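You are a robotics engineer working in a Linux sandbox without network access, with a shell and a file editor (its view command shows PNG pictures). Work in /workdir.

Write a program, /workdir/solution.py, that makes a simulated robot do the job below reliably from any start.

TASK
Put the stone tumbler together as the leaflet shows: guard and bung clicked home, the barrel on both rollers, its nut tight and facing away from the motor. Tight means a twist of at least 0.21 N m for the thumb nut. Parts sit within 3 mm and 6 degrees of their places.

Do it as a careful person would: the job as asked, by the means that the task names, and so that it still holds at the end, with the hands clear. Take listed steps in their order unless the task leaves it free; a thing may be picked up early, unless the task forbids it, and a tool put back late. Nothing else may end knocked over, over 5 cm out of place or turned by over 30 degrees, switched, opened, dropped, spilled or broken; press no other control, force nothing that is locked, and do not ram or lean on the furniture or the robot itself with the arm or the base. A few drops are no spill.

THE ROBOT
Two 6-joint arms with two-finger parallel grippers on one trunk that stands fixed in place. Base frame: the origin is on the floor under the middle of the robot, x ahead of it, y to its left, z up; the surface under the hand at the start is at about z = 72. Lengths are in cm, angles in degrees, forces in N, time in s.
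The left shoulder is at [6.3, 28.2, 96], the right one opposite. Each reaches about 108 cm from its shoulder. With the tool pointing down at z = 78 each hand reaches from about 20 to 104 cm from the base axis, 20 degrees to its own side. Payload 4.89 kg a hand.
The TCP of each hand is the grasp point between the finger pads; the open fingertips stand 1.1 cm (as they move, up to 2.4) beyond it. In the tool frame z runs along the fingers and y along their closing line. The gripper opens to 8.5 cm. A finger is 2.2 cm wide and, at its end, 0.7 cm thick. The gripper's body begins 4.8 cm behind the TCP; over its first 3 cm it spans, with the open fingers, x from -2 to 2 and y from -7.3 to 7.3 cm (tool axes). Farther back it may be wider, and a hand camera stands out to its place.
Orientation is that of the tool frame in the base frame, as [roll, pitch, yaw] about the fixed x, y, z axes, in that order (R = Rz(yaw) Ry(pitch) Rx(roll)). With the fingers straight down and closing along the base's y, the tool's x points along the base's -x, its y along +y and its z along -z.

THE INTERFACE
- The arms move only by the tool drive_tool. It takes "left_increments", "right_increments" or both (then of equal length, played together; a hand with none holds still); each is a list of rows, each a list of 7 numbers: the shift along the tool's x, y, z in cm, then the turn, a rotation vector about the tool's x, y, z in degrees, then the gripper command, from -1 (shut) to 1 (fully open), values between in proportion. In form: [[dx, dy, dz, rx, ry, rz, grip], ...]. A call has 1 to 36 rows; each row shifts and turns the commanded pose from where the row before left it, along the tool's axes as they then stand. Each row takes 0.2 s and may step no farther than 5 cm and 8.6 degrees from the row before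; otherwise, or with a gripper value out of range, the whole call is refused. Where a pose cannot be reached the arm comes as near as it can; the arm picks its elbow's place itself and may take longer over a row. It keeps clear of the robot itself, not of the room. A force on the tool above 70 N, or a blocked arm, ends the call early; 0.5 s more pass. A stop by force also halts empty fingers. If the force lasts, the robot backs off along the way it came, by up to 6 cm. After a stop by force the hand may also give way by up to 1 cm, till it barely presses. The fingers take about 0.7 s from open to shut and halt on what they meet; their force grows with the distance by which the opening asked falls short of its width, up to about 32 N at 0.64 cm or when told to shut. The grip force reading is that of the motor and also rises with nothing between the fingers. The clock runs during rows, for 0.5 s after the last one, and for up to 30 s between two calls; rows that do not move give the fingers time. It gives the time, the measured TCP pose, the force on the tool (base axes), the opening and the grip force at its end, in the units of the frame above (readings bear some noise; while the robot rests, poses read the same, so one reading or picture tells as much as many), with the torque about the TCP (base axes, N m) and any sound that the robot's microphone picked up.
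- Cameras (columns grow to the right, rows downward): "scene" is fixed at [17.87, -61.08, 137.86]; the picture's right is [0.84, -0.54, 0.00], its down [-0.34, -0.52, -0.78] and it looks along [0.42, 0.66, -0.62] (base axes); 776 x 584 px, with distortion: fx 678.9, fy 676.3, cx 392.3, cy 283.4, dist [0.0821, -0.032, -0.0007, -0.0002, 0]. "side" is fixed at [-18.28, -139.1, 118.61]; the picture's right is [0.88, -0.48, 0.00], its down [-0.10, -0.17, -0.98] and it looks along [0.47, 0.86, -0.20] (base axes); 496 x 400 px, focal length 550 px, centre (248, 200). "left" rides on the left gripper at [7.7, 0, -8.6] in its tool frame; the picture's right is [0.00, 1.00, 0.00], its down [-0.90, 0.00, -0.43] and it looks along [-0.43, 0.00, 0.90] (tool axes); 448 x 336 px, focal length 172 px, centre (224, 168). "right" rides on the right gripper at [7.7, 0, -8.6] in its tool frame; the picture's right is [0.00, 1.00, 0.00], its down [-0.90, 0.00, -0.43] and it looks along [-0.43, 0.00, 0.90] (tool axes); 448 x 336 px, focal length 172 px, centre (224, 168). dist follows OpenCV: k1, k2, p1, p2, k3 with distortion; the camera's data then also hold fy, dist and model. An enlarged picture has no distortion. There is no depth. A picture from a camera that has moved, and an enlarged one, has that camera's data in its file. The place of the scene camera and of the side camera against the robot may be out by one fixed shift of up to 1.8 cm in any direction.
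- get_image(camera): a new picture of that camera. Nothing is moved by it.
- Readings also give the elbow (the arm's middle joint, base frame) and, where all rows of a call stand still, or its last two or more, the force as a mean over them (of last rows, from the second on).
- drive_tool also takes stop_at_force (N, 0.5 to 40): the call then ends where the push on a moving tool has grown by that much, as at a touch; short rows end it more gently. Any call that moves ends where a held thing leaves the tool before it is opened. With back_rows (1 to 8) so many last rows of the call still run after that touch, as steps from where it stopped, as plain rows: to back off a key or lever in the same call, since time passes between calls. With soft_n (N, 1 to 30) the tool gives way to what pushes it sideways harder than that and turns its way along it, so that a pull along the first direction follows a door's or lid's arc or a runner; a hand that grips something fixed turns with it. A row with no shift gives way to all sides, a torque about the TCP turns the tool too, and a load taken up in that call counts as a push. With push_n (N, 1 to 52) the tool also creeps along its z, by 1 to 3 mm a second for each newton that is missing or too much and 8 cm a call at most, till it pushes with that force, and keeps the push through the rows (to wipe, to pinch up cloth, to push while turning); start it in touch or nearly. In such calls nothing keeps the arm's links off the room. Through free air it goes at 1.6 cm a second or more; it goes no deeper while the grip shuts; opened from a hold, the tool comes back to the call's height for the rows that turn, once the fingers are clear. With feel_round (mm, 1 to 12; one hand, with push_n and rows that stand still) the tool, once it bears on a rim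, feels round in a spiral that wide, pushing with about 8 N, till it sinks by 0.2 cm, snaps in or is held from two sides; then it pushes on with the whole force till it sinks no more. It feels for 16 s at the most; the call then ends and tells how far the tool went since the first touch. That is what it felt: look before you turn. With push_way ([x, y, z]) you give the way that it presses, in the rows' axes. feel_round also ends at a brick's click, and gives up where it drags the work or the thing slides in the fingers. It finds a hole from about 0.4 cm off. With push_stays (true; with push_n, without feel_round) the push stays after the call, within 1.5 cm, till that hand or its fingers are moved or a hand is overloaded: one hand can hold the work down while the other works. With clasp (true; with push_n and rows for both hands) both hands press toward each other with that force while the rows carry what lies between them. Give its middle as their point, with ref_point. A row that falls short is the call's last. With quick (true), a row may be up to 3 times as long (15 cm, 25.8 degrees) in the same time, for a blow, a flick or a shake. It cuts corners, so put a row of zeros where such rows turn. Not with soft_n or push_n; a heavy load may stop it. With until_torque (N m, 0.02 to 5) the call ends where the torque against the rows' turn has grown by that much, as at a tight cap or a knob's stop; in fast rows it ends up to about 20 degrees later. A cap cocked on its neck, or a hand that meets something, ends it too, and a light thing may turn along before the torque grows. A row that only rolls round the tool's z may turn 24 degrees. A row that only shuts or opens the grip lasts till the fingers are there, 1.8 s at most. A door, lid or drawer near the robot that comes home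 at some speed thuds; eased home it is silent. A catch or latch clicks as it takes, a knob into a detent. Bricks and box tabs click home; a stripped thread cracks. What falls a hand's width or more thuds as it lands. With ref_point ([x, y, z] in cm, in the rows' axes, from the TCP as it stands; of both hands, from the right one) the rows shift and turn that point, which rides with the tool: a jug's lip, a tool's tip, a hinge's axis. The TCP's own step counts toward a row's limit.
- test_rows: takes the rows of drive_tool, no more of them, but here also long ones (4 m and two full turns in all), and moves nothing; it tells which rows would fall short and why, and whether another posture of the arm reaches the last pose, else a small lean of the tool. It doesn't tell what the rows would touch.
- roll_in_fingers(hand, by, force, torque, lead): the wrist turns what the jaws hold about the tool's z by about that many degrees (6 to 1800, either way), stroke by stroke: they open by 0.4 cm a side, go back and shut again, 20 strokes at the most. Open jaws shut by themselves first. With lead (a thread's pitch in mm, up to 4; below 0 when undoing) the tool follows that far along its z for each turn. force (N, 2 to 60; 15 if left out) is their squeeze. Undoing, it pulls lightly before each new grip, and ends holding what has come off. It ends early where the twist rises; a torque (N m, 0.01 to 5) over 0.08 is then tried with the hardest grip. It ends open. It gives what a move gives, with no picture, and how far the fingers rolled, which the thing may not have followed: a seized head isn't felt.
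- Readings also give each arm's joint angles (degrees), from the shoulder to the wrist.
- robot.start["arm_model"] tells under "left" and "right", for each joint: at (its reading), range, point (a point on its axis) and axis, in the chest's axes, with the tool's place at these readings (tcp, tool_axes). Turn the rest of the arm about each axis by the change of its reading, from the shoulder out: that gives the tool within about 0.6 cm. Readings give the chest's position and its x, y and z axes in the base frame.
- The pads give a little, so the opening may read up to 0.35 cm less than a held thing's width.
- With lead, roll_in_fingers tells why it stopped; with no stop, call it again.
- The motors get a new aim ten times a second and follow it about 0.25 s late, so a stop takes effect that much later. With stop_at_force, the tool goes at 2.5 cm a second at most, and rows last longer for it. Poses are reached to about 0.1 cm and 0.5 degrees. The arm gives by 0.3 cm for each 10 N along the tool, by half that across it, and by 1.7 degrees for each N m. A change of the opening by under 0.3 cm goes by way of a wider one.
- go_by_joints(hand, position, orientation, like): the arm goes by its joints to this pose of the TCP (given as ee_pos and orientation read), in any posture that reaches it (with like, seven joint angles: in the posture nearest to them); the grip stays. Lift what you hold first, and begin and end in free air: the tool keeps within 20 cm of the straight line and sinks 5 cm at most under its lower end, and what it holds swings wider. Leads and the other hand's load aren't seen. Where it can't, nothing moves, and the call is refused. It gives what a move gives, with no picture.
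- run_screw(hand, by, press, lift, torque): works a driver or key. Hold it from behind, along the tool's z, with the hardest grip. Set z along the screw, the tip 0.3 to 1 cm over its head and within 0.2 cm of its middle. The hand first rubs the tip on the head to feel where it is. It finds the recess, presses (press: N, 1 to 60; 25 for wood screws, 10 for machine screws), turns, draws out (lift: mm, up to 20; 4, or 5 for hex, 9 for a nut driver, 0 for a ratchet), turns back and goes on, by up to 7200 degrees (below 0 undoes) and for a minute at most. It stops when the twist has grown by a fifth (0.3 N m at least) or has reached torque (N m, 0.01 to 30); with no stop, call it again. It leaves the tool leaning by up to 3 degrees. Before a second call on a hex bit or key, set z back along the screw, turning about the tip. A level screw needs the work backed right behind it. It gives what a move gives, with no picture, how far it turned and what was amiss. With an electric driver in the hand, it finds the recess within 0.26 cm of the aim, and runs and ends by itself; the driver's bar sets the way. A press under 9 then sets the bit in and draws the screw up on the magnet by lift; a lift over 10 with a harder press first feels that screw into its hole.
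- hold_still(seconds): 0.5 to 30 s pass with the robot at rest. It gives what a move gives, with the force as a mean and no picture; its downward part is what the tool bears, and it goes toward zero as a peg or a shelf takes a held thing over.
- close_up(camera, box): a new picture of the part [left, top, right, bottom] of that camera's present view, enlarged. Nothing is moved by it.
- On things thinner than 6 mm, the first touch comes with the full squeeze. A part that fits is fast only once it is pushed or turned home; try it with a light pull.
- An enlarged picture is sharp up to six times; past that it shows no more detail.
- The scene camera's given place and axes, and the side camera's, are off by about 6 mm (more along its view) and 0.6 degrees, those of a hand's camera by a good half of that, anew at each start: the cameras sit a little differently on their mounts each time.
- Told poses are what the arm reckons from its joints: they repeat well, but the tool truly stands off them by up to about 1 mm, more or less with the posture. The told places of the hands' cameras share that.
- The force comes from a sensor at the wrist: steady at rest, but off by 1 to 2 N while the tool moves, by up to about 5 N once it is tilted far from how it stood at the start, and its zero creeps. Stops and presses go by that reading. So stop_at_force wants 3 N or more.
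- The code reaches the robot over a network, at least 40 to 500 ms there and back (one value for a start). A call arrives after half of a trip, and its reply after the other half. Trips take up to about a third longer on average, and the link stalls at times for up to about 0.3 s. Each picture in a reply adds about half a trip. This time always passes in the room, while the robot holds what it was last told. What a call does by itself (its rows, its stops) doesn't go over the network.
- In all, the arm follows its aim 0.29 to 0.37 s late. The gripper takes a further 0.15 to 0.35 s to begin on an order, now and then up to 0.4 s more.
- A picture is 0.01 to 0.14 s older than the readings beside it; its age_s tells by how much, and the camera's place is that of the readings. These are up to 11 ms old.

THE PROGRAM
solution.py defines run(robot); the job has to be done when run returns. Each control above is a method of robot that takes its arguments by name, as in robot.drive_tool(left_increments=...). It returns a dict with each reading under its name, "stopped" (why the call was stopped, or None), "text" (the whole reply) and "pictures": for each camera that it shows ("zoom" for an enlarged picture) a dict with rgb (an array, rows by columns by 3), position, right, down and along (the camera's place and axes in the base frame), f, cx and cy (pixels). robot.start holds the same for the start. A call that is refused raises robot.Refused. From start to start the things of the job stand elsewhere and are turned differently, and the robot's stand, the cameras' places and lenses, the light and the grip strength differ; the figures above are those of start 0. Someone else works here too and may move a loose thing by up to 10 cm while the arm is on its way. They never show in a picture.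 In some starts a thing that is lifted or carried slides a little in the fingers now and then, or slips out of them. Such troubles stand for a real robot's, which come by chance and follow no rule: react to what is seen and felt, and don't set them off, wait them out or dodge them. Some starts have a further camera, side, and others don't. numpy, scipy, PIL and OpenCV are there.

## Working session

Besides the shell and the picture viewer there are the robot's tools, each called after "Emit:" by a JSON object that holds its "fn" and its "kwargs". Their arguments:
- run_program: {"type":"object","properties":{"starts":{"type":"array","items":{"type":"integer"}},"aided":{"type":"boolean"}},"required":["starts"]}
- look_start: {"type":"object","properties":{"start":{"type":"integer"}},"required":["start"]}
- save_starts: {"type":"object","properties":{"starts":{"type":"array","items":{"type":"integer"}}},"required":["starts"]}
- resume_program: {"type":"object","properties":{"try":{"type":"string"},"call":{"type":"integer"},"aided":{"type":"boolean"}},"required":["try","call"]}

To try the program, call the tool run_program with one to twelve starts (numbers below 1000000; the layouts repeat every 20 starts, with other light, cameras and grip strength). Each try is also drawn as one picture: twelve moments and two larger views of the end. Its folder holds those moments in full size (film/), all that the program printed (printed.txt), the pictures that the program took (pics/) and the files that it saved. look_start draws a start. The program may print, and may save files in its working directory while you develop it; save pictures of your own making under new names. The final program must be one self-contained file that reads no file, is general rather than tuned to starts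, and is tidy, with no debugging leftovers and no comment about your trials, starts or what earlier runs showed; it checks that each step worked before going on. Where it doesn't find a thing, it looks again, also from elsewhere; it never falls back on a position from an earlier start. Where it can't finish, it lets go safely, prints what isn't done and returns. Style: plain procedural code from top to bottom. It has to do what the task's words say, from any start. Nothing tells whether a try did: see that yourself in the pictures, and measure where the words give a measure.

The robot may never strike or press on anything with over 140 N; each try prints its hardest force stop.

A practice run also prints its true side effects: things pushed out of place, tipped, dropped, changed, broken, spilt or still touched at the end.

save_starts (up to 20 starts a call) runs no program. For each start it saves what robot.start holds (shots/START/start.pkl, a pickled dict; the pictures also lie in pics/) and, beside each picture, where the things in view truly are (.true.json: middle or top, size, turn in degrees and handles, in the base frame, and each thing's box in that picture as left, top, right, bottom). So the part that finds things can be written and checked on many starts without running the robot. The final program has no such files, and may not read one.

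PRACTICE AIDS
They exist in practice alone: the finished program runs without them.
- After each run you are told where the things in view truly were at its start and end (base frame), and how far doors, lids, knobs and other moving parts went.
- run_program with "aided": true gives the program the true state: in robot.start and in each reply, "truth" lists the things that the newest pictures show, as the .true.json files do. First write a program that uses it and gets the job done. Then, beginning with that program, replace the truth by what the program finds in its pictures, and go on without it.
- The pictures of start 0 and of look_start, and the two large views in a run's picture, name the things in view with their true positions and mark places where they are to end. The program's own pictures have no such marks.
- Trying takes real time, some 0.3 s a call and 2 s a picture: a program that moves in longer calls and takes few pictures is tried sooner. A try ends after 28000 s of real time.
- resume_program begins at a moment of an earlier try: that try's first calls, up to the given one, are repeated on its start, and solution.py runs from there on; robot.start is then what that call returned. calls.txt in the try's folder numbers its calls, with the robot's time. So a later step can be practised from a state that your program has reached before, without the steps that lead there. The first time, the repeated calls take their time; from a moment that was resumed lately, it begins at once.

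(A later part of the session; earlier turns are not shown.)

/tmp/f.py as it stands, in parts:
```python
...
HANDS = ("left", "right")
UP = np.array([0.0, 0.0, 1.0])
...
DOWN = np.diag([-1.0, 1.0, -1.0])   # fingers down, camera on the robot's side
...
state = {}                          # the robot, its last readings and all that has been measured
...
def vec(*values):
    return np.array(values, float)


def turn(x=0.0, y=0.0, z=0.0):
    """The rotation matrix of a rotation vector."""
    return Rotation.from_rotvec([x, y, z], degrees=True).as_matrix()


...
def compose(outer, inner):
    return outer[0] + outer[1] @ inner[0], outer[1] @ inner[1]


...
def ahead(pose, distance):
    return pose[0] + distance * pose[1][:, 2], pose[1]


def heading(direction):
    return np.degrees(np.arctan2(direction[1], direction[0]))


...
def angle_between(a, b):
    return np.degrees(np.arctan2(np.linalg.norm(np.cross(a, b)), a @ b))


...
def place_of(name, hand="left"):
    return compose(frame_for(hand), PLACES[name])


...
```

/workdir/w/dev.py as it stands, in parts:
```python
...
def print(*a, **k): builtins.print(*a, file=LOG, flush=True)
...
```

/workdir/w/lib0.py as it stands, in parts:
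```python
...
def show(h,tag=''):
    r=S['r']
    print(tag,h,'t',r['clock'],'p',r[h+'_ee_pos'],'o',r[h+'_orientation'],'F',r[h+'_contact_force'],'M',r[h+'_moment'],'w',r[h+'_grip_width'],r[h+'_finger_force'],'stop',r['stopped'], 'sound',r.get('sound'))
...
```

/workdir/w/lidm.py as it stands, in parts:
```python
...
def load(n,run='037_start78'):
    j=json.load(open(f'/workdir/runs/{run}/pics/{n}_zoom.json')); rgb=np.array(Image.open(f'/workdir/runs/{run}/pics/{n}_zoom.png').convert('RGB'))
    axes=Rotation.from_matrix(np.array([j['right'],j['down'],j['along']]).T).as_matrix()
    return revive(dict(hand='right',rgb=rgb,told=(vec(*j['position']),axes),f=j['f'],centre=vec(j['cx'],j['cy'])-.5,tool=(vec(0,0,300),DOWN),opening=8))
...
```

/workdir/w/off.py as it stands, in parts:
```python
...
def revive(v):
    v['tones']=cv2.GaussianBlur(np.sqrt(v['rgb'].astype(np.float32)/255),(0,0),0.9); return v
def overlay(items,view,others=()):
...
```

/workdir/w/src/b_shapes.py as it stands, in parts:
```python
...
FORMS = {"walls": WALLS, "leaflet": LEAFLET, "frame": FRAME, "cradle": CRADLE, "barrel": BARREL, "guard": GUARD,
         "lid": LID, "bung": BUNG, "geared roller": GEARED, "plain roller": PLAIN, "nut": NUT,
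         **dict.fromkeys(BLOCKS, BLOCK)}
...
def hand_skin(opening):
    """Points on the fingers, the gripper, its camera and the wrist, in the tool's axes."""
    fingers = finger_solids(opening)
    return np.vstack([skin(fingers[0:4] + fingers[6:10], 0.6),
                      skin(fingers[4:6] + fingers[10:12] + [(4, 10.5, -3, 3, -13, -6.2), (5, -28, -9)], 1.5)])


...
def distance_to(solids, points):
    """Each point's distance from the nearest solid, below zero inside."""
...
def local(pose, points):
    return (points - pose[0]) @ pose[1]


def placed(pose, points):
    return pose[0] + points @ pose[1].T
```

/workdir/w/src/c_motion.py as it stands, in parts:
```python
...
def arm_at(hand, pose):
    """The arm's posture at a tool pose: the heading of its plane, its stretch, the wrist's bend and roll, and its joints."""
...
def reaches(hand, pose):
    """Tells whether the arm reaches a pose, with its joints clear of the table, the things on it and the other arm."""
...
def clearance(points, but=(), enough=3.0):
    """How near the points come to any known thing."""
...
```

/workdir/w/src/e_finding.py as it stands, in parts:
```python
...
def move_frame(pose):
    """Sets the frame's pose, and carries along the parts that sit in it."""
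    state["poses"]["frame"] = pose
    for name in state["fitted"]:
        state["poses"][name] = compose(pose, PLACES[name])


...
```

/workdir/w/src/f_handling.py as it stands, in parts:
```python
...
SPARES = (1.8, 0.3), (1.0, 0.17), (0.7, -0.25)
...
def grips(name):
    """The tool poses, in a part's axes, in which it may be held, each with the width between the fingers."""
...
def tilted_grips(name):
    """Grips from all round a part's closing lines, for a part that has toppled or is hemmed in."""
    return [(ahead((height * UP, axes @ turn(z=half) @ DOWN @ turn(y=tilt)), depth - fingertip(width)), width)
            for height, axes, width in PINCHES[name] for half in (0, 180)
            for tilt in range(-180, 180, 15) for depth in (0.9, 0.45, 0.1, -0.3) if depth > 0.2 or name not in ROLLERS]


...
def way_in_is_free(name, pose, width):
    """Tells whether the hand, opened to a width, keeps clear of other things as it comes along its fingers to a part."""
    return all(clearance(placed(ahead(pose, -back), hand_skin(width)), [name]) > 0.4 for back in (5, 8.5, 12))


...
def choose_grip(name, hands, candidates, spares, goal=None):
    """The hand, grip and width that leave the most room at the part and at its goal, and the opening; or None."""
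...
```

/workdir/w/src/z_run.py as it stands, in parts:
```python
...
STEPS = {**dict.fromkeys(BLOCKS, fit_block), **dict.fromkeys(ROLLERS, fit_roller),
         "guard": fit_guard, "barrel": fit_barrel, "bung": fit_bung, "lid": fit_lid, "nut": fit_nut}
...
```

```bash
cd /workdir; cat w/src/h_level.py w/src/z_run.py
```

```text
# ---------------------------------------------------------------- the parts that go on from the side

LEVEL = np.array([[0.0, 1, 0], [0, 0, 1], [1, 0, 0]])       # fingers toward the motor, camera up
THREAD_PITCH = 0.125
STROKE = 120
TIGHT = 0.21                                                # N m


def wrist_bend(frame):
    """How far the right wrist is from straight when the level hand is at the barrel's mouth."""
    pose = compose(frame, (vec(0, -8, BARREL_Z), LEVEL))
    return wrapped(heading(pose[1][:, 2]) - 90 - arm_at("right", pose)["bearing"])


def swung_frame(angle):
    pivot = vec(0, -9, 0)
    return compose(frame_for("left"), (pivot - turn(z=angle) @ pivot, turn(z=angle)))


def swing_frame():
    """A straight wrist cannot work level, so the frame is turned a little by its motor till the wrist is bent."""
    most = 22 - heading(state["poses"]["frame"][1][:, 0])
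    if wrist_bend(state["poses"]["frame"]) > 4 or most < 4:
        return
    angle = next((angle for angle in np.arange(0, most) if wrist_bend(swung_frame(angle)) > 8.5), most)
    for name in loose_parts_by(FRAME, swung_frame(angle), 1):
        put_aside(name)
    grip = compose(frame_for("left"), (vec(3.4, 11, 7.0 + fingertip(6.0)), DOWN))
    set_opening("left", 8.0)
    travel("left", shifted(grip, 5 * UP))
    if feel_to("left", grip, 5.0, 0.4) > 0.4:
        raise Trouble("the fingers do not go round the motor")
    set_opening("left", 0)
    in_hand = compose(inverse(tool("left")), frame_for("left"))
    feel_to("left", compose(swung_frame(angle), inverse(in_hand)), 30.0, 0.3)
    note("swung", angle, opening("left"), force("left"), vec(*state["readings"]["left_moment"]))
    position, rotation = compose(tool("left"), in_hand)
    move_frame((vec(*position[:2], state["table"]["left"]), turn(z=heading(rotation[:, 0]))))
    let_go("left", 8.0)
    if not locate_frame(1.5, 6):
        raise Trouble("the frame is not to be made out")
    note("bend", wrist_bend(state["poses"]["frame"]))


def turning_place():
    """Where the right hand turns between down and level: high up and well before the barrel."""
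    return placed(state["poses"]["frame"], vec(-3, -24, 23))


def level_tool(point, roll=0.0):
    """The level tool pose that has the held part's underside at a point."""
    name, (position, axes) = state["held"]["right"]
    if angle_between(axes[:, 2], -UP) > 4:
        raise Trouble(f"the {name} has swung in the fingers")
    rotation = state["poses"]["frame"][1] @ LEVEL @ turn(z=roll)
    return point - rotation @ position, rotation


def go_level(pose):
    """Turns the right hand level and lowers it to a pose, where the left arm need not mind it."""
    travel("right", (turning_place(), DOWN))
    state["level"] = True
    move("right", (turning_place(), pose[1]), pace=3.0)
    move("right", (vec(*pose[0][:2], turning_place()[2]), pose[1]), pose, pace=2.5, exact=True)
    state["parked"].add("right")


def leave_level():
    position, rotation = tool("right")
    move("right", (vec(*position[:2], turning_place()[2]), rotation), (turning_place(), rotation))
    move("right", (turning_place(), DOWN))
    state["parked"].discard("right")
    state["level"] = False


def sight_level(name, expected):
    """Measures a part on the rollers with the right camera. Tells how far along the barrel it is from where expected."""
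    form, others = FORMS[name], screens(name)
    view = look("right", placed(expected, form["middle"]), form["radius"] + 0.5)
    pose, _ = search(form, [expected], grid(0.1, *0.3 * expected[1].T[:2], expected[1][:, 2]), view, 0.1, others)
    pose, share = fit(form, pose, [view], [0.3, 0.3, 0.3, 0, 0, 0], others=others)
    note("sight", name, local(expected, pose[0]), share, show=(form, pose, view))
    if share < 0.55:
        raise Trouble(f"the {name} is not where it should be")
    state["poses"][name] = pose
    return local(expected, pose[0])[2]


def barrel_from_above(lift=0.0):
    """How far the barrel lies from its place, toward the motor, as the left camera sees it."""
    middle = placed(place_of("barrel"), BARREL["middle"])
    travel("left", viewpoint("left", middle, 28, state["poses"]["frame"][1] @ DOWN, 25))
    view, others = look("left", middle, 10.5), screens("barrel")
    sight_frame(view, 0)
    place = shifted(place_of("barrel"), lift * UP)
    pose, _ = search(BARREL, [place], grid(0.1, 0.3 * place[1][:, 0], 1.2 * place[1][:, 2]), view, 0.1, others)
    pose, share = fit(BARREL, pose, [view], [0.3, 0.3, 0.2, 1, 0, 1], others=others)
    note("barrel from above", local(place, pose[0]), share, show=(BARREL, pose, view))
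    if share < 0.5:
        raise Trouble("the barrel is not to be made out from above")
    return -local(place, placed(pose, BARREL["middle"]))[2] + BARREL["middle"][2]


def fit_barrel(name):
    """Lays the barrel on the rollers, and takes it up again for as long as it lies off its place."""
    swing_frame()
    fetch(name, ["right"])
    place = place_of(name, "right")
    go_level(ahead(shifted(level_tool(place[0]), 3.0 * UP), -2.5))
    measure_held("right")
    move("right", shifted(level_tool(place[0]), 0.8 * UP), exact=True)
    off = barrel_from_above(0.8)
    del state["held"]["right"]
    for _ in range(4):
        move("right", ahead(tool("right"), -off - 0.03), exact=True)
        feel_to("right", shifted(tool("right"), -1.3 * UP), 3.5, 0.08)
        note("lowered", tool("right")[0] - place[0])
        set_opening("right", 2.6)
        off = barrel_from_above()
        if abs(off) < 0.18:
            back_off("right", 9)
            sight_level(name, place)
            finish_level()
            return
        set_opening("right", 0)
        move("right", shifted(tool("right"), 0.5 * UP), pace=0.3)
    raise Trouble("the barrel does not lie in its place")


def hold_barrel():
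    """Pinches the barrel just above its widest with the left fingertips; pressing it down would wedge the rollers apart."""
    pose = compose(frame_for("left"), (vec(0, BARREL_Y - 4.4, BARREL_Z + 1.2 + fingertip(8.5)), turn(z=-90) @ DOWN))
    set_opening("left", 8.5)
    travel("left", shifted(pose, 1.2 * UP), exact=True)
    state["steadying"] = True
    feel_to("left", shifted(pose, -0.9 * UP), 3.0, 0.06)
    note("touch", tool("left")[0] - pose[0], force("left"), opening("left"))
    set_opening("left", 7.9)
    note("holding", tool("left")[0] - pose[0], force("left"), opening("left"), state["readings"]["left_finger_force"])


def release_barrel():
    state["steadying"] = False
    let_go("left", 8.5, 5)


def on_barrel(name):
    """Where a part ends: the bung goes by the barrel, and the others by the bung's stud."""
    under = "barrel" if name == "bung" else "bung"
    return ahead(state["poses"][under], PLACES[under][0][1] - PLACES[name][0][1])


def line_up_level(name):
    """Fetches a part, has the barrel held and brings the part before it. Gives the tool pose that has it home."""
    fetch(name, ["right"])
    go_level(ahead(shifted(level_tool(on_barrel(name)[0]), 0.3 * UP), -11))
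    hold_barrel()
    measure_held("right")
    if name == "bung":
        sight_level("barrel", state["poses"]["barrel"])
    home = level_tool(on_barrel(name)[0])
    move("right", ahead(shifted(home, 0.3 * UP), -4.8), exact=True)
    return home


def finish_level():
    if state["steadying"]:
        release_barrel()
    park("left")
    leave_level()


def press_on(name, home, press):
    """Presses a part on, and grips it anew for as long as the picture shows it short of its place."""
    for _ in range(3):
        if not press(home):
            break
        grip, held = tool("right"), state["held"]["right"]
        let_go("right", opening("right") + 2.2, 5)
        out = sight_level(name, on_barrel(name))
        if out < 0.45:
            finish_level()
            return out
        move("right", grip, exact=True)
        set_opening("right", 0)
        state["held"]["right"], home = held, ahead(grip, out)
    raise Trouble(f"the {name} does not go all the way on")


def fit_bung(name):
    home = line_up_level(name)
    move("right", ahead(shifted(home, 0.3 * UP), -1.6), ahead(home, -1.4), exact=True)
    press_on(name, home, lambda home: click_home("right", home))


def fit_lid(name):
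    """The lid's rim barely clears the end blocks, so it passes over them a little high."""
    home = line_up_level(name)
    feel_to("right", ahead(shifted(home, 0.3 * UP), -1.65), 3.5, 0.2)
    note("passed", local(home, tool("right")[0]))
    feel_to("right", ahead(home, -short_of("right", home)), 3.5, 0.05)
    note("centred", local(home, tool("right")[0]))
    shift = press_on(name, home, lambda home: feel_home("right", home, 8, 0.08, spiral=2))
    state["poses"]["bung"] = ahead(state["poses"]["bung"], shift)


def start_nut():
    """Sets the nut on the stud and turns it, about its own axis, till the thread has taken it."""
    for _ in range(3):
        home, axis = level_tool(on_barrel("nut")[0], -STROKE / 2), state["held"]["right"][1][0]
        move("right", ahead(home, -4), ahead(home, -1.5), exact=True)
        feel_to("right", home, 3.5, 0.06)
        note("entered", local(home, tool("right")[0]), axis)
        drive("right", [np.r_[axis - turn(z=5) @ axis, 0, 0, 5]] * (STROKE // 5), push_n=4)
        note("turned", local(home, tool("right")[0]), force("right"), vec(*state["readings"]["right_joint angles"]).round())
        if holds_fast("right"):
            return
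        back_off("right", 4)
        move("right", ahead(level_tool(on_barrel("nut")[0]), -9))
        measure_held("right")
    raise Trouble("the nut does not take on the thread")


def rolled():
    return turn_between(state["poses"]["frame"][1] @ LEVEL, tool("right")[1])[2]


def roll(angle, pace, **options):
    count = max(1, int(np.ceil(abs(angle) / pace)))
    return drive("right", still(1) + [vec(0, 0, 0, 0, 0, angle / count)] * count + still(3), **options)


def screw_down():
    """Turns the nut on stroke by stroke till it is tight. Between strokes the hand gives way to the nut's side push."""
    shift = state["held"].pop("right")[1][0] - vec(0, 0, 0.45 + fingertip(2.9))
    seated, twists = False, []
    for _ in range(30):
        loaded = force("right")
        set_opening("right", 4.4)
        push, unloaded = (loaded - force("right")) @ tool("right")[1], twist("right")
        shift += np.r_[np.clip(0.015 * push[:2], -0.08, 0.08), THREAD_PITCH * (rolled() + STROKE / 2) / 360]
        note("stroke", push, shift, unloaded, rolled(), vec(*state["readings"]["right_joint angles"]).round()[4:], force("left"), opening("left"))
        drive("right", [np.r_[shift, 0, 0, 0]])
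        shift = np.zeros(3)
        roll(-STROKE / 2 - rolled(), 24)
        set_grip("right", 0)
        seated = seated or "torque" in str(roll(STROKE, 15, until_torque=0.1))
        if seated:
            set_opening("left", 0)
        while seated and rolled() < STROKE / 2:
            roll(3, 3)
            twists.append(unloaded - twist("right"))
            note("  twist", twists[-1], rolled(), opening("right"), force("left"))
            if twists[-1] > TIGHT + 0.08 or sum(each > TIGHT + 0.02 for each in twists) >= 6:
                print(f"The nut is tightened to {max(twists):.2f} N m.")
                return
    raise Trouble("the nut does not come tight")


def centre_barrel():
    """Moves the barrel by its nut back to its place, should the work have shifted it. The arm gives by about 0.1 cm."""
    for _ in range(5):
        off = barrel_from_above()
        if abs(off) < 0.09:
            break
        set_opening("right", 0)
        drive("right", [vec(0, 0, -(off + np.copysign(0.08, off)) / 6, 0, 0, 0)] * 6 + still(2))
        set_opening("right", 4.4)
    if abs(off) > 0.25:
        raise Trouble("the barrel does not stay in its place")


def fit_nut(name):
    line_up_level(name)
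    start_nut()
    screw_down()
    set_opening("right", 4.4)
    roll(-rolled(), 15)
    release_barrel()
    centre_barrel()
    back_off("right", 5)
    if sight_level(name, place_of(name, "right")) > 0.45:
        raise Trouble("the nut is not all the way on")
    finish_level()


# ---------------------------------------------------------------- the job

def begin(robot):
    start = robot.start
    chest = vec(*start["chest position"])
    state.update(robot=robot, readings=start, grip=dict.fromkeys(HANDS, 1.0),
                 shoulder={hand: chest + vec(*start["arm_model"][hand]["point"][0][:2], 0) for hand in HANDS},
                 mount_error={hand: (np.zeros(3), EYE) for hand in HANDS},
                 table=dict.fromkeys(HANDS, TABLE_Z), table_tint={},
                 poses={}, held={}, fitted=[], missed=[], parked=set(), clicks=0, steadying=False, level=False)
    state["wide_view"] = {hand: as_view(hand, start["pictures"][hand]) for hand in HANDS}
    state["mount"] = {hand: compose(inverse(tool(hand)), state["wide_view"][hand]["told"]) for hand in HANDS}


def clear_hands():
    """Takes both hands out of the work, and stands what they hold on the table."""
    for hand in HANDS[::-1]:
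        if hand not in state["held"] and opening(hand) < 7:
            set_opening(hand, opening(hand) + 1.5)
        if hand == "left" and state["steadying"]:
            release_barrel()
        elif tool(hand)[0][2] < TABLE_Z + 20:
            back_off(hand, 5)
    park("left")
    if state["level"]:
        leave_level()
    park("right")
    for hand in list(state["held"]):
        set_down(hand)


def attempt(name, step):
    """Does a step. After a mishap it looks for the frame and the part again, and begins anew."""
    for count in range(8):
        try:
            if count:
                clear_hands()
                if not locate_frame(1.0, 3) and not find_frame(overview()):
                    raise Trouble("the frame is not to be seen")
                look_for(name)
            step(name)
            state["fitted"].append(name)
            return
        except (Trouble, state["robot"].Refused) as trouble:
            print(f"While fitting the {name}: {trouble}.")
    raise Trouble(f"the {name} could not be fitted")


def withdraw():
    """Leaves both hands empty and clear of the work, as far as they can be moved."""
    for action in (clear_hands, clear_hands, lambda: park("left"), lambda: park("right")):
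        try:
            action()
        except (Trouble, state["robot"].Refused) as trouble:
            print(f"While withdrawing: {trouble}.")


STEPS = {**dict.fromkeys(BLOCKS, fit_block), **dict.fromkeys(ROLLERS, fit_roller),
         "guard": fit_guard, "barrel": fit_barrel, "bung": fit_bung, "lid": fit_lid, "nut": fit_nut}


def run(robot):
    begin(robot)
    try:
        survey()
        for name, step in STEPS.items():
            attempt(name, step)
        print("The tumbler is put together.")
    except (Trouble, robot.Refused) as trouble:
        print(f"Stopped: {trouble}. Not fitted: {', '.join(name for name in STEPS if name not in state['fitted'])}.")
    withdraw()
```

```bash
cd /workdir; cat w/dev.py; echo ------; cat w/gripall.py; echo ------; cat w/off.py; echo -----; cat w/invert.py; echo ----; cat w/craft.py; echo ----; cat w/lidm.py; echo; cat w/pics.py
```

```text
# ---- development only
import sys, pickle, os, json, traceback, time
np.set_printoptions(precision=2, suppress=True, linewidth=200)
CFG = json.load(open('/workdir/w/cfg.json'))
T0 = time.time(); SHOWN = []; TRUE = {}
import builtins
LOG = open('log.txt', 'w')
def print(*a, **k): builtins.print(*a, file=LOG, flush=True)
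def note(*items, show=None):
    out = [f"{i:.2f}" if isinstance(i, float) else str(i).replace('\n', ' | ') for i in items]
    if show:
        form, pose, view = show
        im = cv2.resize(view['rgb'], None, fx=1.5, fy=1.5, interpolation=cv2.INTER_CUBIC)
        pts, px, n = visible_edges(form, pose, view)
        if len(px):
            off, cl = edge_offsets(view, px, n, 4)
            for q, o, c in zip(px, off, cl):
                cv2.circle(im, tuple(np.round(((q + .5) * 1.5 - .5) * 8).astype(int)), 10, (0, 255, 0) if c > .3 and abs(o) < 1.5 else (255, 0, 255), -1, cv2.LINE_AA, 3)
        os.makedirs('ov', exist_ok=True)
        tag = f"{state['robot'].count:03d}_{len(SHOWN)}"; SHOWN.append(tag)
        cv2.imwrite(f'ov/{tag}.jpg', im[..., ::-1])
        pickle.dump(dict(view={k: v for k, v in view.items() if k != 'tones'}, pose=pose, items=out,
                         state={k: v for k, v in state.items() if k in ('poses', 'held', 'mount_error', 'table_tint', 'frame', 'mount', 'table_edge')}), open(f'ov/{tag}.pkl', 'wb'))
    print(f"[{state['robot'].count}]", *out, flush=True)
NAMES = {'tumbler barrel': 'barrel', 'geared roller': 'geared roller', 'plain roller': 'plain roller', 'rubber bung': 'bung', 'barrel lid': 'lid', 'thumb nut': 'nut', 'gear guard': 'guard', 'tumbler frame': 'frame', 'bearing block': 'block', 'roller cradle': 'cradle'}
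def watch(r):
    if TRUE.get('lines', 0) > 150: raise SystemError('too many surprises')
    """aided runs: report what the truth says when it differs from the program's belief"""
    if 'right_ee_pos' not in r or 'poses' not in state: return
    T = [t for t in r.get('truth', []) if t['name'] in NAMES]
    tools = {h: (vec(*r[h + '_ee_pos']), Rotation.from_euler('xyz', r[h + '_orientation'], degrees=True).as_matrix()) for h in HANDS}
    fr = [t for t in T if t['name'] == 'tumbler frame']
    if fr:
        new = vec(*fr[0]['centre'][:2], 72), turn(z=wrapped(fr[0]['yaw'] + 90, 180))
        if 'F' not in TRUE or np.linalg.norm(new[0] - TRUE['F'][0]) > .15: print(f"[{state['robot'].count}]      FRAME", fr[0]['centre'], fr[0]['yaw'])
        TRUE['F'] = new
    ys = {NAMES[t['name']]: round(float(local(TRUE['F'], vec(*t['centre']))[1] + (3.15 if 'gear' in t['name'] else 4.25)), 2) for t in T * ('F' in TRUE) if t['name'] in ('tumbler barrel', 'geared roller', 'plain roller') and t['centre'][2] > 77.3 and t['tilt'] > 80 and t['centre'][2] < 82.3}
    if 'barrel' in ys and any(abs(TRUE.get('y' + n, 9) - y) > .06 for n, y in ys.items()):
        TRUE.update({'y' + n: y for n, y in ys.items()}); print(f"[{state['robot'].count}]      AXIAL", ys)
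    for name in state['poses']:
        c = [t for t in T if name.startswith(NAMES[t['name']])]
        if not c or (name in state.get('fitted', []) + ['frame'] and state['readings'].get('left_grip_width', 0) < 6.6 and state['grip']['left'] == -1 and 'left' not in state['held']) or (name.startswith('block') and len(c) < 4 and not any(n == name for n, _ in state['held'].values())): continue
        hand = [h for h, (n, _) in state['held'].items() if n == name]
        pose = compose(tools[hand[0]], state['held'][hand[0]][1]) if hand else state['poses'][name]
        mid = placed(pose, FORMS[name]['middle'])
        t = min(c, key=lambda t: np.linalg.norm(t['centre'] - mid)); d = t['centre'] - mid
        if hand: d = d @ tools[hand[0]][1]
        tilt = angle_between(pose[1][:, 2], UP)
        last = TRUE.get(name, (np.zeros(3), 0))
        if np.linalg.norm(d - last[0]) > (0.3 if hand else 0.9) or abs(t['tilt'] - tilt - last[1]) > 3.5:
            print(f"[{state['robot'].count}]      TRUTH {name} {'in hand' if hand else ''} off {d} at {t['centre']} yaw {t['yaw']} tilt {t['tilt']} (believed {tilt:.0f})")
            TRUE['lines'] = TRUE.get('lines', 0) + 1; TRUE[name] = d, t['tilt'] - tilt
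class Proxy:
    def __init__(self, robot, count): self.robot, self.count, self.start, self.Refused = robot, count, robot.start, robot.Refused
    def __getattr__(self, name):
        def call(**k):
            r = getattr(self.robot, name)(**k); self.count += 1
            if name not in ('close_up', 'get_image', 'test_rows') and any(not l.startswith(('clock', 'left', 'right', 'chest')) and 'changed by as much as was asked' not in l for l in r['text'].split('\n') if l):
                print(f"[{self.count}]   {name}:", str(r.get('stopped'))[:90], [l[:200] for l in r['text'].split('\n') if not l.startswith(('clock', 'left', 'right', 'chest', 'stopped in'))])
            if name == 'test_rows' and 'every row' not in r['text']: print('   test_rows:', r['text'][:110])
            watch(r)
            return r
        return call
def save(name):
    pickle.dump((state['robot'].count, {k: v for k, v in state.items() if k != 'robot'}), open(f'ck_{name.replace(" ", "")}.pkl', 'wb'))
    print(f"== {name} done at call {state['robot'].count}, clock {state['readings']['clock']} real {time.time() - T0:.0f}", flush=True)
real_run, real_attempt, real_survey, real_begin = run, attempt, survey, begin
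HEAD = lambda r: int(not open(f'/workdir/runs/{r}/calls.txt').read().startswith('1 '))
class Enough(BaseException): pass
DROPPED = set(); real_drive = drive; STEP = [None]
def drive(hand, rows, **options):
    """dev: lets each listed part fall once, early in its carry"""
    name = state['held'].get(hand, (None,))[0]
    if name in CFG.get('drop', []) and name == STEP[0] and name not in DROPPED and len(rows) > 14 and not options and sys._getframe(3).f_code.co_name != 'set_down' and (name not in CFG.get('late', []) or state['level']):
        DROPPED.add(name); rng = np.random.default_rng(abs(int(state['poses']['frame'][0][0] * 100)) + len(DROPPED))
        n = min(len(rows) - 5, int(rng.integers(4, 15))); g = state['grip'][hand]
        inc = [[*map(float, r), g] for r in rows[:n + 4]]
        for r in inc[n:]: r[6] = float(np.clip((opening(hand) + 1.2) / 4.25 - 1, -1, 1))
        state['grip'][hand] = inc[-1][6]
        try: take_readings(state['robot'].drive_tool(**{hand + '_increments': inc}))
        except Trouble: pass
        state['held'].pop(hand, None); real_drive(hand, still(5))
        print('DROP', name, 'at', tool(hand)[0]); raise Trouble('dropped')
    return real_drive(hand, rows, **options)
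def begin(robot):
    for run_, after, call, name in CFG.get('redo', []):
        if abs(float(open(f'/workdir/runs/{run_}/calls.txt').read().split('\n')[call - 1 + HEAD(run_)].split()[1]) - robot.start['clock']) < .3:
            CFG.update(resume=run_, after=after, until=name, call=call, last=CFG.get("last", name)); print('REDO', run_, name)
    if CFG.get('resume'):
        count, saved = pickle.load(open(f"/workdir/runs/{CFG['resume']}/ck_{CFG['after'].replace(' ', '')}.pkl", 'rb'))
        names = ['survey'] + list(STEPS)
        state.update(dict(fitted=names[1:names.index(CFG['after']) + 1], missed=[], steadying=False, level=False), **saved); state['robot'] = Proxy(robot, CFG.get('call', count))
        if 'call' in CFG: state.update(readings=robot.start, parked=set(), held={}, grip={h: min(1, robot.start[h + '_grip_width'] / 4.25 - 1) for h in HANDS}, **CFG.get('set', {}))
    else:
        real_begin(Proxy(robot, 0))
def survey():
    if not CFG.get('resume'):
        real_survey(); save('survey')
    if CFG.get('script'):
        exec(open(CFG['script']).read(), globals()); raise Enough
def attempt(name, step):
    if name in state['fitted']: return
    STEP[0] = name
    if name == 'nut' and CFG.get('drop'): step = lambda name: (fetch(name, ['right']), go_level(ahead(shifted(level_tool(on_barrel(name)[0]), 0.3 * UP), -11)), measure_held('right'))
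    if 'call' in CFG and name == CFG['until']:
        def step(name, real=step, first=[]):
            if not first: first.append(1); raise Trouble('redo')
            real(name)
    try: real_attempt(name, step)
    except Trouble:
        if not CFG.get('drop') or name not in BLOCKS + ROLLERS + ['guard', 'lid']: raise
        print('GAVE UP', name); raise
    save(name)
    if name == CFG.get("last", CFG.get("until")): raise Enough
def run(robot):
    try:
        real_run(robot)
    except Enough:
        pass
    except Exception:
        traceback.print_exc(file=LOG); LOG.flush(); builtins.print('CRASH', traceback.format_exc().splitlines()[-1])
    builtins.print('DONE' if len(state['fitted']) == 11 else 'NOT DONE', state['robot'].count, 'calls', round(time.time() - T0), 's')
------
"""offline: does every part still get a grip in every saved survey?"""
exec(open('/workdir/w/off.py').read())
import time
def note(*a,**k): pass
can_go=lambda *a: True
seen=set()
for f in sorted(glob.glob('/workdir/runs/0[23]*/ck_survey.pkl'),reverse=True):
    lay=int(f.split('start')[1].split('/')[0])%20
    if lay in seen: continue
    count,saved=pickle.load(open(f,'rb'))
    if 'leaflet' not in saved['poses'] or 'table' not in saved or any(n not in saved['poses'] for n in PARTS): continue
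    seen.add(lay); state.clear(); state.update(saved); state.update(fitted=[],missed=[]); out=[]; t=time.time()
    for name in STEPS:
        top=name in BLOCKS+ROLLERS+['guard']
        c=choose_grip(name,HANDS if top else ['right'],grips(name),SPARES[:2],place_of(name) if top else None)
        out.append((c[0][0]+f'{c[3]-c[2]:.0f}') if c else 'NONE:'+name)
        state['fitted'].append(name); state['poses'][name]=place_of(name)
    print(lay,f.split('/')[3],' '.join(out),f'{time.time()-t:.1f}s')
------
import glob, pickle, sys
for _f in sorted(glob.glob('/workdir/w/src/*.py')): exec(compile(open(_f).read(),_f,'exec'))
from PIL import Image
np.set_printoptions(precision=3,suppress=True,linewidth=200)
def note(*a,**k): print(*a)
def revive(v):
    v['tones']=cv2.GaussianBlur(np.sqrt(v['rgb'].astype(np.float32)/255),(0,0),0.9); return v
def overlay(items,view,others=()):
    im=cv2.resize(view['rgb'],None,fx=1.5,fy=1.5,interpolation=cv2.INTER_CUBIC)
    for form,pose in items:
        pts,px,n=visible_edges(form,pose,view,others)
        if not len(px): continue
        off,cl=edge_offsets(view,px,n,4)
        for q,o,c in zip(px,off,cl):
            cv2.circle(im,tuple(np.round(((q+.5)*1.5-.5)*8).astype(int)),10,(0,255,0) if c>.3 and abs(o)<1.2 else (255,0,255),-1,cv2.LINE_AA,3)
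    return im
def sheet(ims,out,cols=4,w=480):
    ims=[cv2.resize(i,(w,w*3//4),interpolation=cv2.INTER_AREA) for i in ims]
    while len(ims)%cols: ims.append(ims[0]*0)
    Image.fromarray(np.vstack([np.hstack(ims[i:i+cols]) for i in range(0,len(ims),cols)])).save(out)
-----
# dev: turn the lid on its back, then have the program find and right it
def truth_of(name, near):
    T = [t for t in state['robot'].get_image(camera='scene').get('truth', []) if t['name'] in NAMES and name.startswith(NAMES[t['name']])]
    return [(t['centre'], t['tilt']) for t in sorted(T, key=lambda t: np.linalg.norm(t['centre'] - near))[:1]]
name = 'lid'
for first in ('right', 'left'):
    try:
        hand = fetch(name, [first])
        real_grips = grips; grips = lambda name: [g for g in rim_grips()]
        try: hand = hand_over(hand)
        finally: grips = real_grips
        print('INVERTED in', hand, opening(hand), state['readings'][hand + '_finger_force'])
        real_landing = landing
        landing = lambda name, in_hand, width: ((vec(0, 0, 2.5 - 0.65 + fingertip(.45)) , DOWN), 180)
        try: set_down(hand)
        finally: landing = real_landing
        clear_hands(); c0 = state['robot'].count
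        look_for(name); print('FOUND', state['poses'][name][0], state['poses'][name][1][2, 2])
        hand = fetch(name, ['right'])
        print('RESULT', name, 'held again', round(angle_between(tool(hand)[1][:, 2], -UP)), state['robot'].count - c0)
        set_down(hand); look_for(name)
    except Trouble as e:
        print('RESULT', name, 'trouble', e)
    withdraw()
----
"""craft.py survey_run target_run after blockxy(4 pairs: centre x,y, yaw): checkpoint for resuming a final-build try"""
exec(open('/workdir/w/off.py').read())
src, dst, after, cx, cy, yaw = sys.argv[1:7]
count, saved = pickle.load(open(f'/workdir/runs/{src}/ck_survey.pkl', 'rb')); state.update(saved)
names = list(STEPS); state['fitted'] = names[:names.index(after) + 1] if after != 'survey' else []
R = turn(z=float(yaw)); move_frame((vec(float(cx), float(cy), state['table']['left']) + 4.25 * R[:, 1], R))
pickle.dump((count, dict(state)), open(f'/workdir/runs/{dst}/ck_{after.replace(" ", "")}.pkl', 'wb'))
----
exec(open('/workdir/w/off.py').read())
import json
state.update(mount_error={h:(np.zeros(3),EYE) for h in HANDS})
def load(n,run='037_start78'):
    j=json.load(open(f'/workdir/runs/{run}/pics/{n}_zoom.json')); rgb=np.array(Image.open(f'/workdir/runs/{run}/pics/{n}_zoom.png').convert('RGB'))
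    axes=Rotation.from_matrix(np.array([j['right'],j['down'],j['along']]).T).as_matrix()
    return revive(dict(hand='right',rgb=rgb,told=(vec(*j['position']),axes),f=j['f'],centre=vec(j['cx'],j['cy'])-.5,tool=(vec(0,0,300),DOWN),opening=8))
vs=[load(571),load(575)]
F=shape(LID['solids'],[circle(4.245,0,90),circle(3.95,0,91),circle(4.245,1.2,90)],[(1.78,1.2,2.5)])
best=None
for lean in grid(10,vec(30,0,0),vec(0,30,0)):
    R=turn(*lean)@turn(y=180); p=vec(61.2,-6.8,73.9)-R@vec(0,0,1.25)
    pose,_=search(F,[(p,R)],grid(.15,EYE[0],EYE[1]),vs[0],.15)
    pose,s=fit(F,pose,vs,[1,1,1,10,10,10],reach=.5); pose,s=fit(F,pose,vs,[1,1,1,10,10,10],mount_leeway=None)
    if best is None or s>best[0]: best=s,pose
s,pose=best; print(s,placed(pose,vec(0,0,1.25)),angle_between(pose[1][:,2],UP))
ims=[]
for v in vs:
    p,s=fit(F,pose,[v],[.5,.5,.5,3,3,3]); print(s)
    for r in (3.85,3.9,3.95,4.0,4.05):
        G=shape([(0.1,5,6)],[circle(r,0,90)]); pts,px,n=visible_edges(G,p,v); o,c=edge_offsets(v,px,n,2.5); print(r,np.mean(c*(abs(o)<1)).round(2),end='; ')
    print()
    G=shape([(0.1,5,6)],[circle(3.95,0.8,90),circle(.95,.8,30),circle(.95,1.9,30)])
    ims.append(overlay([(F,p),(G,p)],v))
sheet(ims,'/workdir/w/m1.png',2,672)

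"""pics.py run first count [cols w]: contact sheet of a try's pictures from picture number first"""
import cv2,glob,numpy as np,sys
run,first,count=sys.argv[1],int(sys.argv[2]),int(sys.argv[3]); cols=int(sys.argv[4]) if len(sys.argv)>4 else 5; w=int(sys.argv[5]) if len(sys.argv)>5 else 256
num=lambda f:int(f.split('/')[-1].split('_')[0])
fs=[f for f in sorted(glob.glob(f'/workdir/runs/{run}/pics/*.png'),key=num) if num(f)>=first][:count]
ims=[]
for f in fs:
    im=cv2.resize(cv2.imread(f),(w,w*3//4),interpolation=cv2.INTER_AREA); cv2.putText(im,str(num(f)),(3,15),0,.5,(0,255,255),1); ims.append(im)
while len(ims)%cols: ims.append(ims[0]*0)
cv2.imwrite('/workdir/w/m1.png',np.vstack([np.hstack(ims[i:i+cols]) for i in range(0,len(ims),cols)]))
```

```bash
cd /workdir; grep -n -i "geared\|block" runs/041_start87/log.txt | cut -c1-200 | head -80; ls runs/041_start87
```

```text
24:[88] match geared roller [58.16 24.11 74.59] 18.21 0.44 0.82
26:[91] match geared roller [56.17 30.18 74.59] 17.98 0.37 0.82
31:[101] match block 1 [ 66.64 -17.47  72.13] 96.22 0.34 0.99
32:[104] match block 2 [ 58.38 -19.93  72.13] 57.58 0.27 0.93
33:[108] match block 3 [39.86 16.78 72.12] 81.85 0.32 0.96
34:[111] match block 4 [35.4  11.09 72.12] 98.01 0.32 0.95
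36:[116] match block 1 [ 66.66 -17.47  72.12] 96.25 0.42 1.00
37:[118] match block 1 [ 66.67 -17.49  72.12] 96.34 0.42 0.99
38:[128] gripped block 1 2.42 2.40 33.70 0.00
40:[133] held block 1 [-0.08  0.01  0.  ] [ 0.02 -0.03 -0.03] 0.90
44:[147] seat block 1 [ 0.04 -0.01 -0.01] [ 0.03 -0.06 -0.06] 0.97
45:== block 1 done at call 147, clock 278.7 real 180
46:[152] match block 2 [ 58.39 -19.94  72.13] 57.52 0.38 0.99
47:[154] match block 2 [ 58.39 -19.93  72.12] 57.55 0.38 0.97
48:[164] gripped block 2 2.42 2.40 33.70 0.00
50:[169] held block 2 [-0.05 -0.04  0.  ] [-0.02 -0.02  0.04] 0.86
54:[183] seat block 2 [ 0.05 -0.03 -0.01] [-0.03  0.02  0.02] 0.96
55:== block 2 done at call 183, clock 340.6 real 226
56:[188] match block 3 [39.84 16.76 72.12] 81.68 0.39 0.99
57:[190] match block 3 [39.89 16.77 72.12] 81.66 0.38 0.98
58:[200] gripped block 3 2.42 2.40 33.80 0.00
60:[205] held block 3 [-0.08 -0.03  0.  ] [-0.02  0.    0.  ] 0.86
64:[219] seat block 3 [ 0.04  0.01 -0.  ] [ 0.13 -0.1  -0.05] 0.93
65:== block 3 done at call 219, clock 407.2 real 267
66:[224] match block 4 [35.39 11.09 72.12] 98.13 0.39 0.94
67:[226] match block 4 [35.43 11.09 72.12] 98.14 0.39 0.95
68:[236] gripped block 4 2.42 2.40 34.00 0.00
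70:[241] held block 4 [-0.1  -0.05  0.  ] [-0.03  0.    0.02] 0.86
74:[255] seat block 4 [ 0.02 -0.03 -0.01] [-0.01  0.01  0.04] 0.93
75:== block 4 done at call 255, clock 472.1 real 310
76:[260] match geared roller [56.17 30.19 74.59] -162.18 0.55 0.88
77:[262] match geared roller [56.19 30.23 74.59] -162.14 0.56 0.80
78:[272] gripped geared roller 2.15 2.20 33.80 0.00
80:[277] held geared roller [-0.06 -0.07  0.13] [ 0.   -3.04 -0.04] 0.87
84:[290] seat geared roller [ 0.   -0.05 -0.  ] [-0.32  0.24  0.  ] 0.81
85:== geared roller done at call 290, clock 537.3 real 350
calls.txt
ck_block1.pkl
ck_block2.pkl
ck_block3.pkl
ck_block4.pkl
ck_gearedroller.pkl
ck_survey.pkl
film
film.png
log.txt
ov
pics
printed.txt
solution.py
```

```bash
cd /workdir/w; cat > g10.py <<'E'
exec(open('/workdir/w/off.py').read())
import time
def note(*a,**k): pass
can_go=lambda *a: True
for f in sorted(glob.glob('/workdir/runs/0[234]*_start[1357]0/ck_survey.pkl')):
    count,saved=pickle.load(open(f,'rb'))
    if 'shoulder' not in saved or 'leaflet' not in saved['poses']: continue
    state.clear(); state.update(saved); state.update(fitted=[],missed=[])
    for name in STEPS:
        if name=='plain roller': break
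        state['fitted'].append(name); state['poses'][name]=place_of(name)
    print(f, state['poses']['plain roller'][0], heading(state['poses']['plain roller'][1][:,2]), state['poses']['frame'][0], state['poses']['walls'][0])
    for grip,width in grips(name):
        tools=[compose(e,grip) for e in (state['poses'][name],place_of(name))]
        for hand in HANDS:
            print(hand,[ (reaches(hand,p),reaches(hand,ahead(p,-12)),round(arm_at(hand,p)['roll']),round(arm_at(hand,p)['stretch'])) for p in tools], [round(clearance(placed(p,hand_skin(width+1.8)),[name]),2) for p in tools],[round(clearance(placed(p,hand_skin(width+1.0)),[name]),2) for p in tools], way_in_is_free(name,tools[0],6.0))
    c=choose_grip(name,HANDS,grips(name),SPARES[:2],place_of(name)); print(c and (c[0],c[2:]))
E
python g10.py
```

```text
/workdir/runs/031_start70/ck_survey.pkl [52.99  19.895 74.551] 176.75609402426844 [56.422  1.19  72.081] [94.  59.2 72. ]
left [(np.False_, np.False_, -173, 40), (True, True, 119, 59)] [np.float64(-1.6), np.float64(1.86)] [np.float64(-1.36), np.float64(1.77)] False
right [(True, True, 134, 67), (True, True, 66, 55)] [np.float64(-1.6), np.float64(1.86)] [np.float64(-1.36), np.float64(1.77)] False
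left [(True, True, 7, 40), (True, True, -61, 59)] [np.float64(-1.6), np.float64(1.86)] [np.float64(-1.36), np.float64(1.77)] False
right [(True, True, -46, 67), (True, True, -114, 55)] [np.float64(-1.6), np.float64(1.86)] [np.float64(-1.36), np.float64(1.77)] False
None
```

```bash
cd /workdir/w; cat >> g10.py <<'E'
    pts=placed(compose(state['poses'][name],grips(name)[0][0]),hand_skin(4.0))
    for n,p in state['poses'].items(): print(n,p[0],round(distance_to(FORMS[n]['solids'],local(p,pts)).min(),2))
E
python g10.py | tail -16; cat ../runs/040_start90/printed.txt; grep -n "plain\|barrel" ../runs/031_start70/log.txt | head -20 | cut -c1-200
```

```text
None
walls [94.  59.2 72. ] 30.36
frame [56.422  1.19  72.081] -1.6
leaflet [72.31  -9.031 72.   ] 13.13
barrel [ 69.804 -44.09   72.133] 54.4
guard [40.738  6.509 72.079] 11.22
lid [ 38.839 -36.347  72.138] 47.26
bung [39.028 -6.39  72.078] 20.56
geared roller [53.23  -3.065 77.581] 5.66
plain roller [52.99  19.895 74.551] 0.9
nut [ 56.698 -30.664  72.142] 42.83
block 1 [59.617  4.446 75.681] 9.14
block 2 [53.217  4.435 75.681] 8.31
block 3 [ 59.643 -10.554  75.681] 23.13
block 4 [ 53.243 -10.565  75.681] 22.82
cradle [53.167 23.088 72.   ] 1.11
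The nut is tightened to 0.36 N m.
The tumbler is put together.
19:[67] match barrel [ 69.8  -44.09  72.13] 0.00 0.50 0.94
27:[88] match plain roller [52.99 19.9  74.55] 176.76 0.35 0.84
108:Stopped: the block 1 could not be fitted. Not fitted: block 1, block 2, block 3, block 4, geared roller, plain roller, guard, barrel, bung, lid, nut.
```

```bash
cd /workdir/w; cat >> g10.py <<'E'
    t=time.time(); c=choose_grip(name,HANDS,tilted_grips(name),SPARES); print('tilted',c and (c[0],c[1][0],angle_between(compose(state['poses'][name],c[1])[1][:,2],-UP),c[2:]),time.time()-t)
E
python g10.py | tail -1; grep -c . ../runs/040_start90/calls.txt;  grep -c . ../runs/040_start91/calls.txt; for r in ../runs/040_start*; do echo $r $(grep -c . $r/calls.txt) $(cat $r/printed.txt | tr '\n' '|' | cut -c1-400); done
```

```text
tilted ('left', array([-1.495,  0.   ,  7.399]), np.float64(14.999999999999998), (0.8, 2.6)) 1.6421687602996826
772
883
../runs/040_start86 857 While fitting the nut: the nut slipped out of the fingers.|While fitting the nut: the nut is not to be seen.|While fitting the nut: the nut is not to be seen.|While fitting the nut: the nut is not to be seen.|While fitting the nut: the nut is not to be seen.|While fitting the nut: the nut is not to be seen.|While fitting the nut: the nut is not to be seen.|While fitting the nut: the nut is not to
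../runs/040_start87 813 While fitting the geared roller: the geared roller does not sit in its place.|While fitting the geared roller: the geared roller does not sit in its place.|The nut is tightened to 0.32 N m.|The tumbler is put together.|
../runs/040_start88 798 While fitting the nut: the nut slipped out of the fingers.|The nut is tightened to 0.36 N m.|The tumbler is put together.|
../runs/040_start89 731 The nut is tightened to 0.43 N m.|The tumbler is put together.|
../runs/040_start90 772 The nut is tightened to 0.36 N m.|The tumbler is put together.|
../runs/040_start91 883 While fitting the nut: the nut slipped out of the fingers.|The nut is tightened to 0.32 N m.|The tumbler is put together.|
../runs/040_start92 760 The nut is tightened to 0.31 N m.|The tumbler is put together.|
../runs/040_start93 690 The nut is tightened to 0.32 N m.|The tumbler is put together.|
../runs/040_start94 686 The nut is tightened to 0.29 N m.|The tumbler is put together.|
../runs/040_start95 805 While fitting the nut: the nut slipped out of the fingers.|The nut is tightened to 0.43 N m.|The tumbler is put together.|
../runs/040_start96 687 The nut is tightened to 0.30 N m.|The tumbler is put together.|
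../runs/040_start97 1018 While fitting the bung: the bung slipped out of the fingers.|While fitting the bung: the bung slipped out of the fingers.|While fitting the bung: the barrel is not where it should be.|While fitting the bung: the barrel is not where it should be.|While fitting the bung: the barrel is not where it should be.|While fitting the bung: the barrel is not where it should be.|While fitting the bung: the ba
```

```bash
cd /workdir/w; ls ../runs/040_start86/pics | sort -n | awk -F_ '$1>=640 && $1<=720' | grep png | tr '\n' ' '; python pics.py 040_start86 640 15 5 300; grep -n "" ../runs/040_start86/calls.txt | sed -n '625,700p' | cut -c1-110
```

```text
640_zoom.png 642_zoom.png 644_zoom.png 647_zoom.png 648_zoom.png 651_zoom.png 656_zoom.png 658_zoom.png 679_zoom.png 682_zoom.png 683_zoom.png 686_zoom.png 689_zoom.png 691_zoom.png 693_zoom.png 697_zoom.png 699_zoom.png 701_zoom.png 703_zoom.png 705_zoom.png 707_zoom.png 710_zoom.png 711_zoom.png 714_zoom.png 625:625 1112.3 s drive_tool
626:626 1112.5 s close_up
627:627 1112.6 s close_up
628:628 1112.8 s test_rows
629:629 1116.7 s drive_tool
630:630 1116.8 s close_up
631:631 1126.5 s drive_tool
632:632 1129.7 s drive_tool
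633:633 1129.8 s close_up
634:634 1132.7 s drive_tool
635:635 1132.8 s close_up
636:636 1135.6 s drive_tool
637:637 1135.7 s close_up
638:638 1139.7 s drive_tool
639:639 1143.6 s drive_tool
640:640 1143.7 s close_up
641:641 1146.5 s drive_tool
642:642 1146.5 s close_up
643:643 1149.3 s drive_tool
644:644 1149.4 s close_up
645:645 1153.0 s drive_tool
646:646 1153.1 s close_up
647:647 1155.9 s drive_tool
648:648 1156.0 s close_up
649:649 1158.9 s drive_tool
650:650 1159.0 s close_up
651:651 1159.6 s test_rows
652:652 1163.6 s drive_tool
653:653 1163.7 s close_up
654:654 1163.8 s close_up
655:655 1164.0 s test_rows
656:656 1167.9 s drive_tool
657:657 1168.0 s close_up
658:658 1173.7 s drive_tool
659:659 1174.8 s drive_tool
660:660 1176.1 s drive_tool
661:661 1177.2 s drive_tool
662:662 1183.0 s drive_tool
663:663 1183.1 s test_rows
664:664 1187.0 s drive_tool
665:665 1187.1 s close_up
666:666 1191.6 s drive_tool
667:667 1194.7 s drive_tool
668:668 1194.8 s close_up
669:669 1197.8 s drive_tool
670:670 1197.9 s close_up
671:671 1200.7 s drive_tool
672:672 1200.8 s close_up
673:673 1204.7 s drive_tool
674:674 1208.7 s drive_tool
675:675 1208.7 s close_up
676:676 1211.5 s drive_tool
677:677 1211.6 s close_up
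678:678 1214.4 s drive_tool
679:679 1214.5 s close_up
680:680 1218.0 s drive_tool
681:681 1218.1 s close_up
682:682 1220.9 s drive_tool
683:683 1221.1 s close_up
684:684 1224.1 s drive_tool
685:685 1224.2 s close_up
686:686 1224.8 s test_rows
687:687 1228.7 s drive_tool
688:688 1228.8 s close_up
689:689 1229.0 s close_up
690:690 1229.1 s test_rows
691:691 1233.0 s drive_tool
692:692 1233.2 s close_up
693:693 1238.9 s drive_tool
694:694 1240.0 s drive_tool
695:695 1241.3 s drive_tool
696:696 1242.4 s drive_tool
697:697 1248.1 s drive_tool
698:698 1248.2 s test_rows
699:699 1252.2 s drive_tool
700:700 1252.2 s close_up
```

View /workdir/w/m1.png

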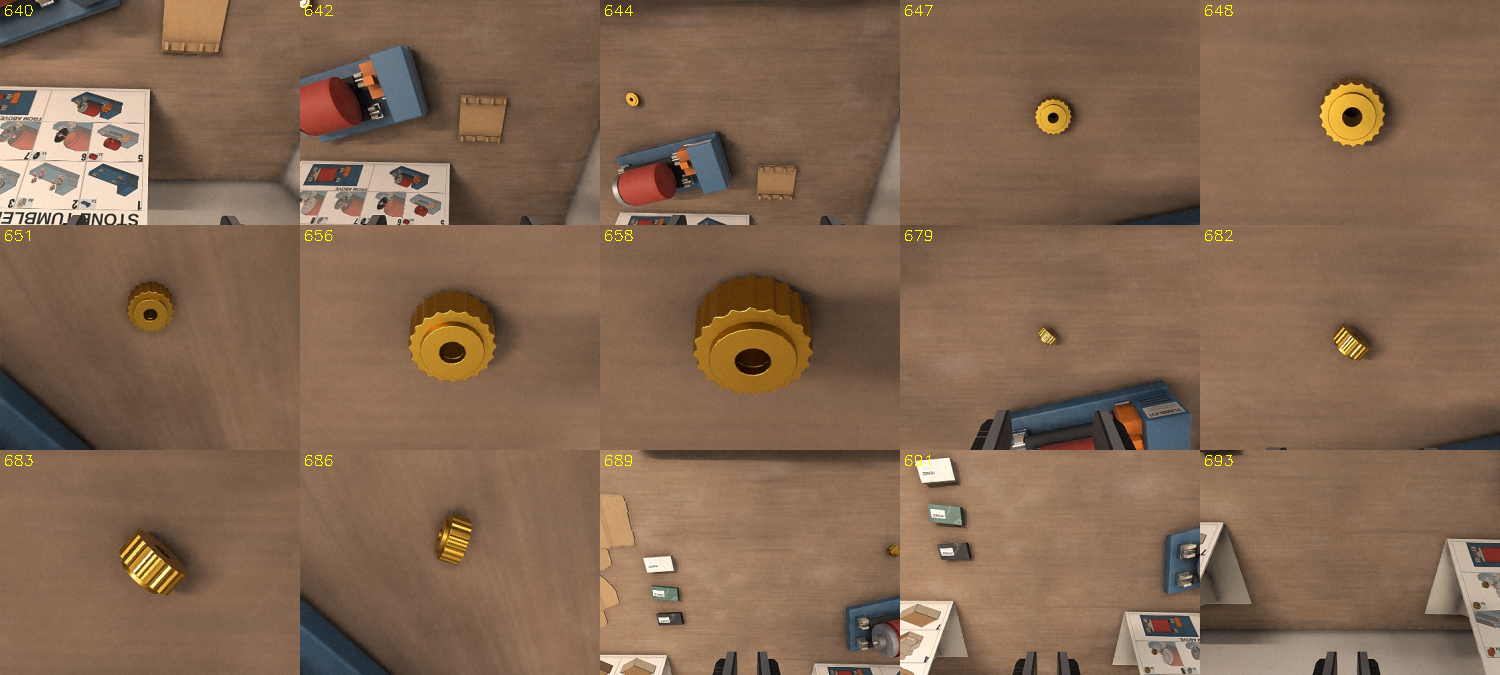

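```bash
cd /workdir/w; cat > nutm.py <<'E'
exec(open('/workdir/w/off.py').read())
import json
count,saved=pickle.load(open('/workdir/runs/041_start86/ck_survey.pkl','rb')); state.update(saved)
state['fitted']=list(STEPS)[:-1]; R=turn(z=14); move_frame((vec(54.65,6.7,state['table']['left'])+4.25*R[:,1],R))
state['poses'].pop('nut',None)
def load(n,hand,run='040_start86'):
    j=json.load(open(f'/workdir/runs/{run}/pics/{n}_zoom.json')); rgb=np.array(Image.open(f'/workdir/runs/{run}/pics/{n}_zoom.png').convert('RGB'))
    axes=Rotation.from_matrix(np.array([j['right'],j['down'],j['along']]).T).as_matrix()
    return revive(dict(hand=hand,rgb=rgb,told=(vec(*j['position']),axes),f=j['f'],centre=vec(j['cx'],j['cy'])-.5,tool=(vec(0,0,300),DOWN),opening=8))
def note(*a,show=None):
    print(*a)
    if show: IMS.append(overlay([show[:2]],show[2]))
IMS=[]
import os
print(sorted([int(f.split('_')[0]) for f in os.listdir('/workdir/runs/040_start86/pics') if f.endswith('png')])[-110:])
print(open('/workdir/runs/040_start86/pics/683_zoom.json').read()[:600])
E
python nutm.py
```

```text
[620, 624, 626, 628, 630, 634, 636, 638, 640, 642, 644, 647, 648, 651, 656, 658, 679, 682, 683, 686, 689, 691, 693, 697, 699, 701, 703, 705, 707, 710, 711, 714, 722, 725, 727, 729, 733, 735, 737, 739, 741, 743, 746, 747, 750, 758, 761, 763, 765, 769, 771, 773, 775, 777, 779, 782, 783, 786, 793, 796, 798, 800, 804, 806, 808, 810, 812, 814, 817, 818, 821, 827, 830, 832, 834, 837, 839, 841, 844, 846, 848, 851, 852, 855, 859, 862, 864, 866, 869, 871, 873, 875, 877, 879, 882, 883, 887, 891, 894, 896, 898, 901, 903, 905, 907, 909, 911, 914, 915, 918]
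{"position": [28.18, 3.14, 100.72], "right": [0.0016, 1.0, -0.0026], "down": [0.903, -0.0002, 0.4296], "along": [0.4296, -0.0031, -0.903], "f": 917.2, "cx": 213.3, "cy": 330.7, "age_s": 0.085}
```

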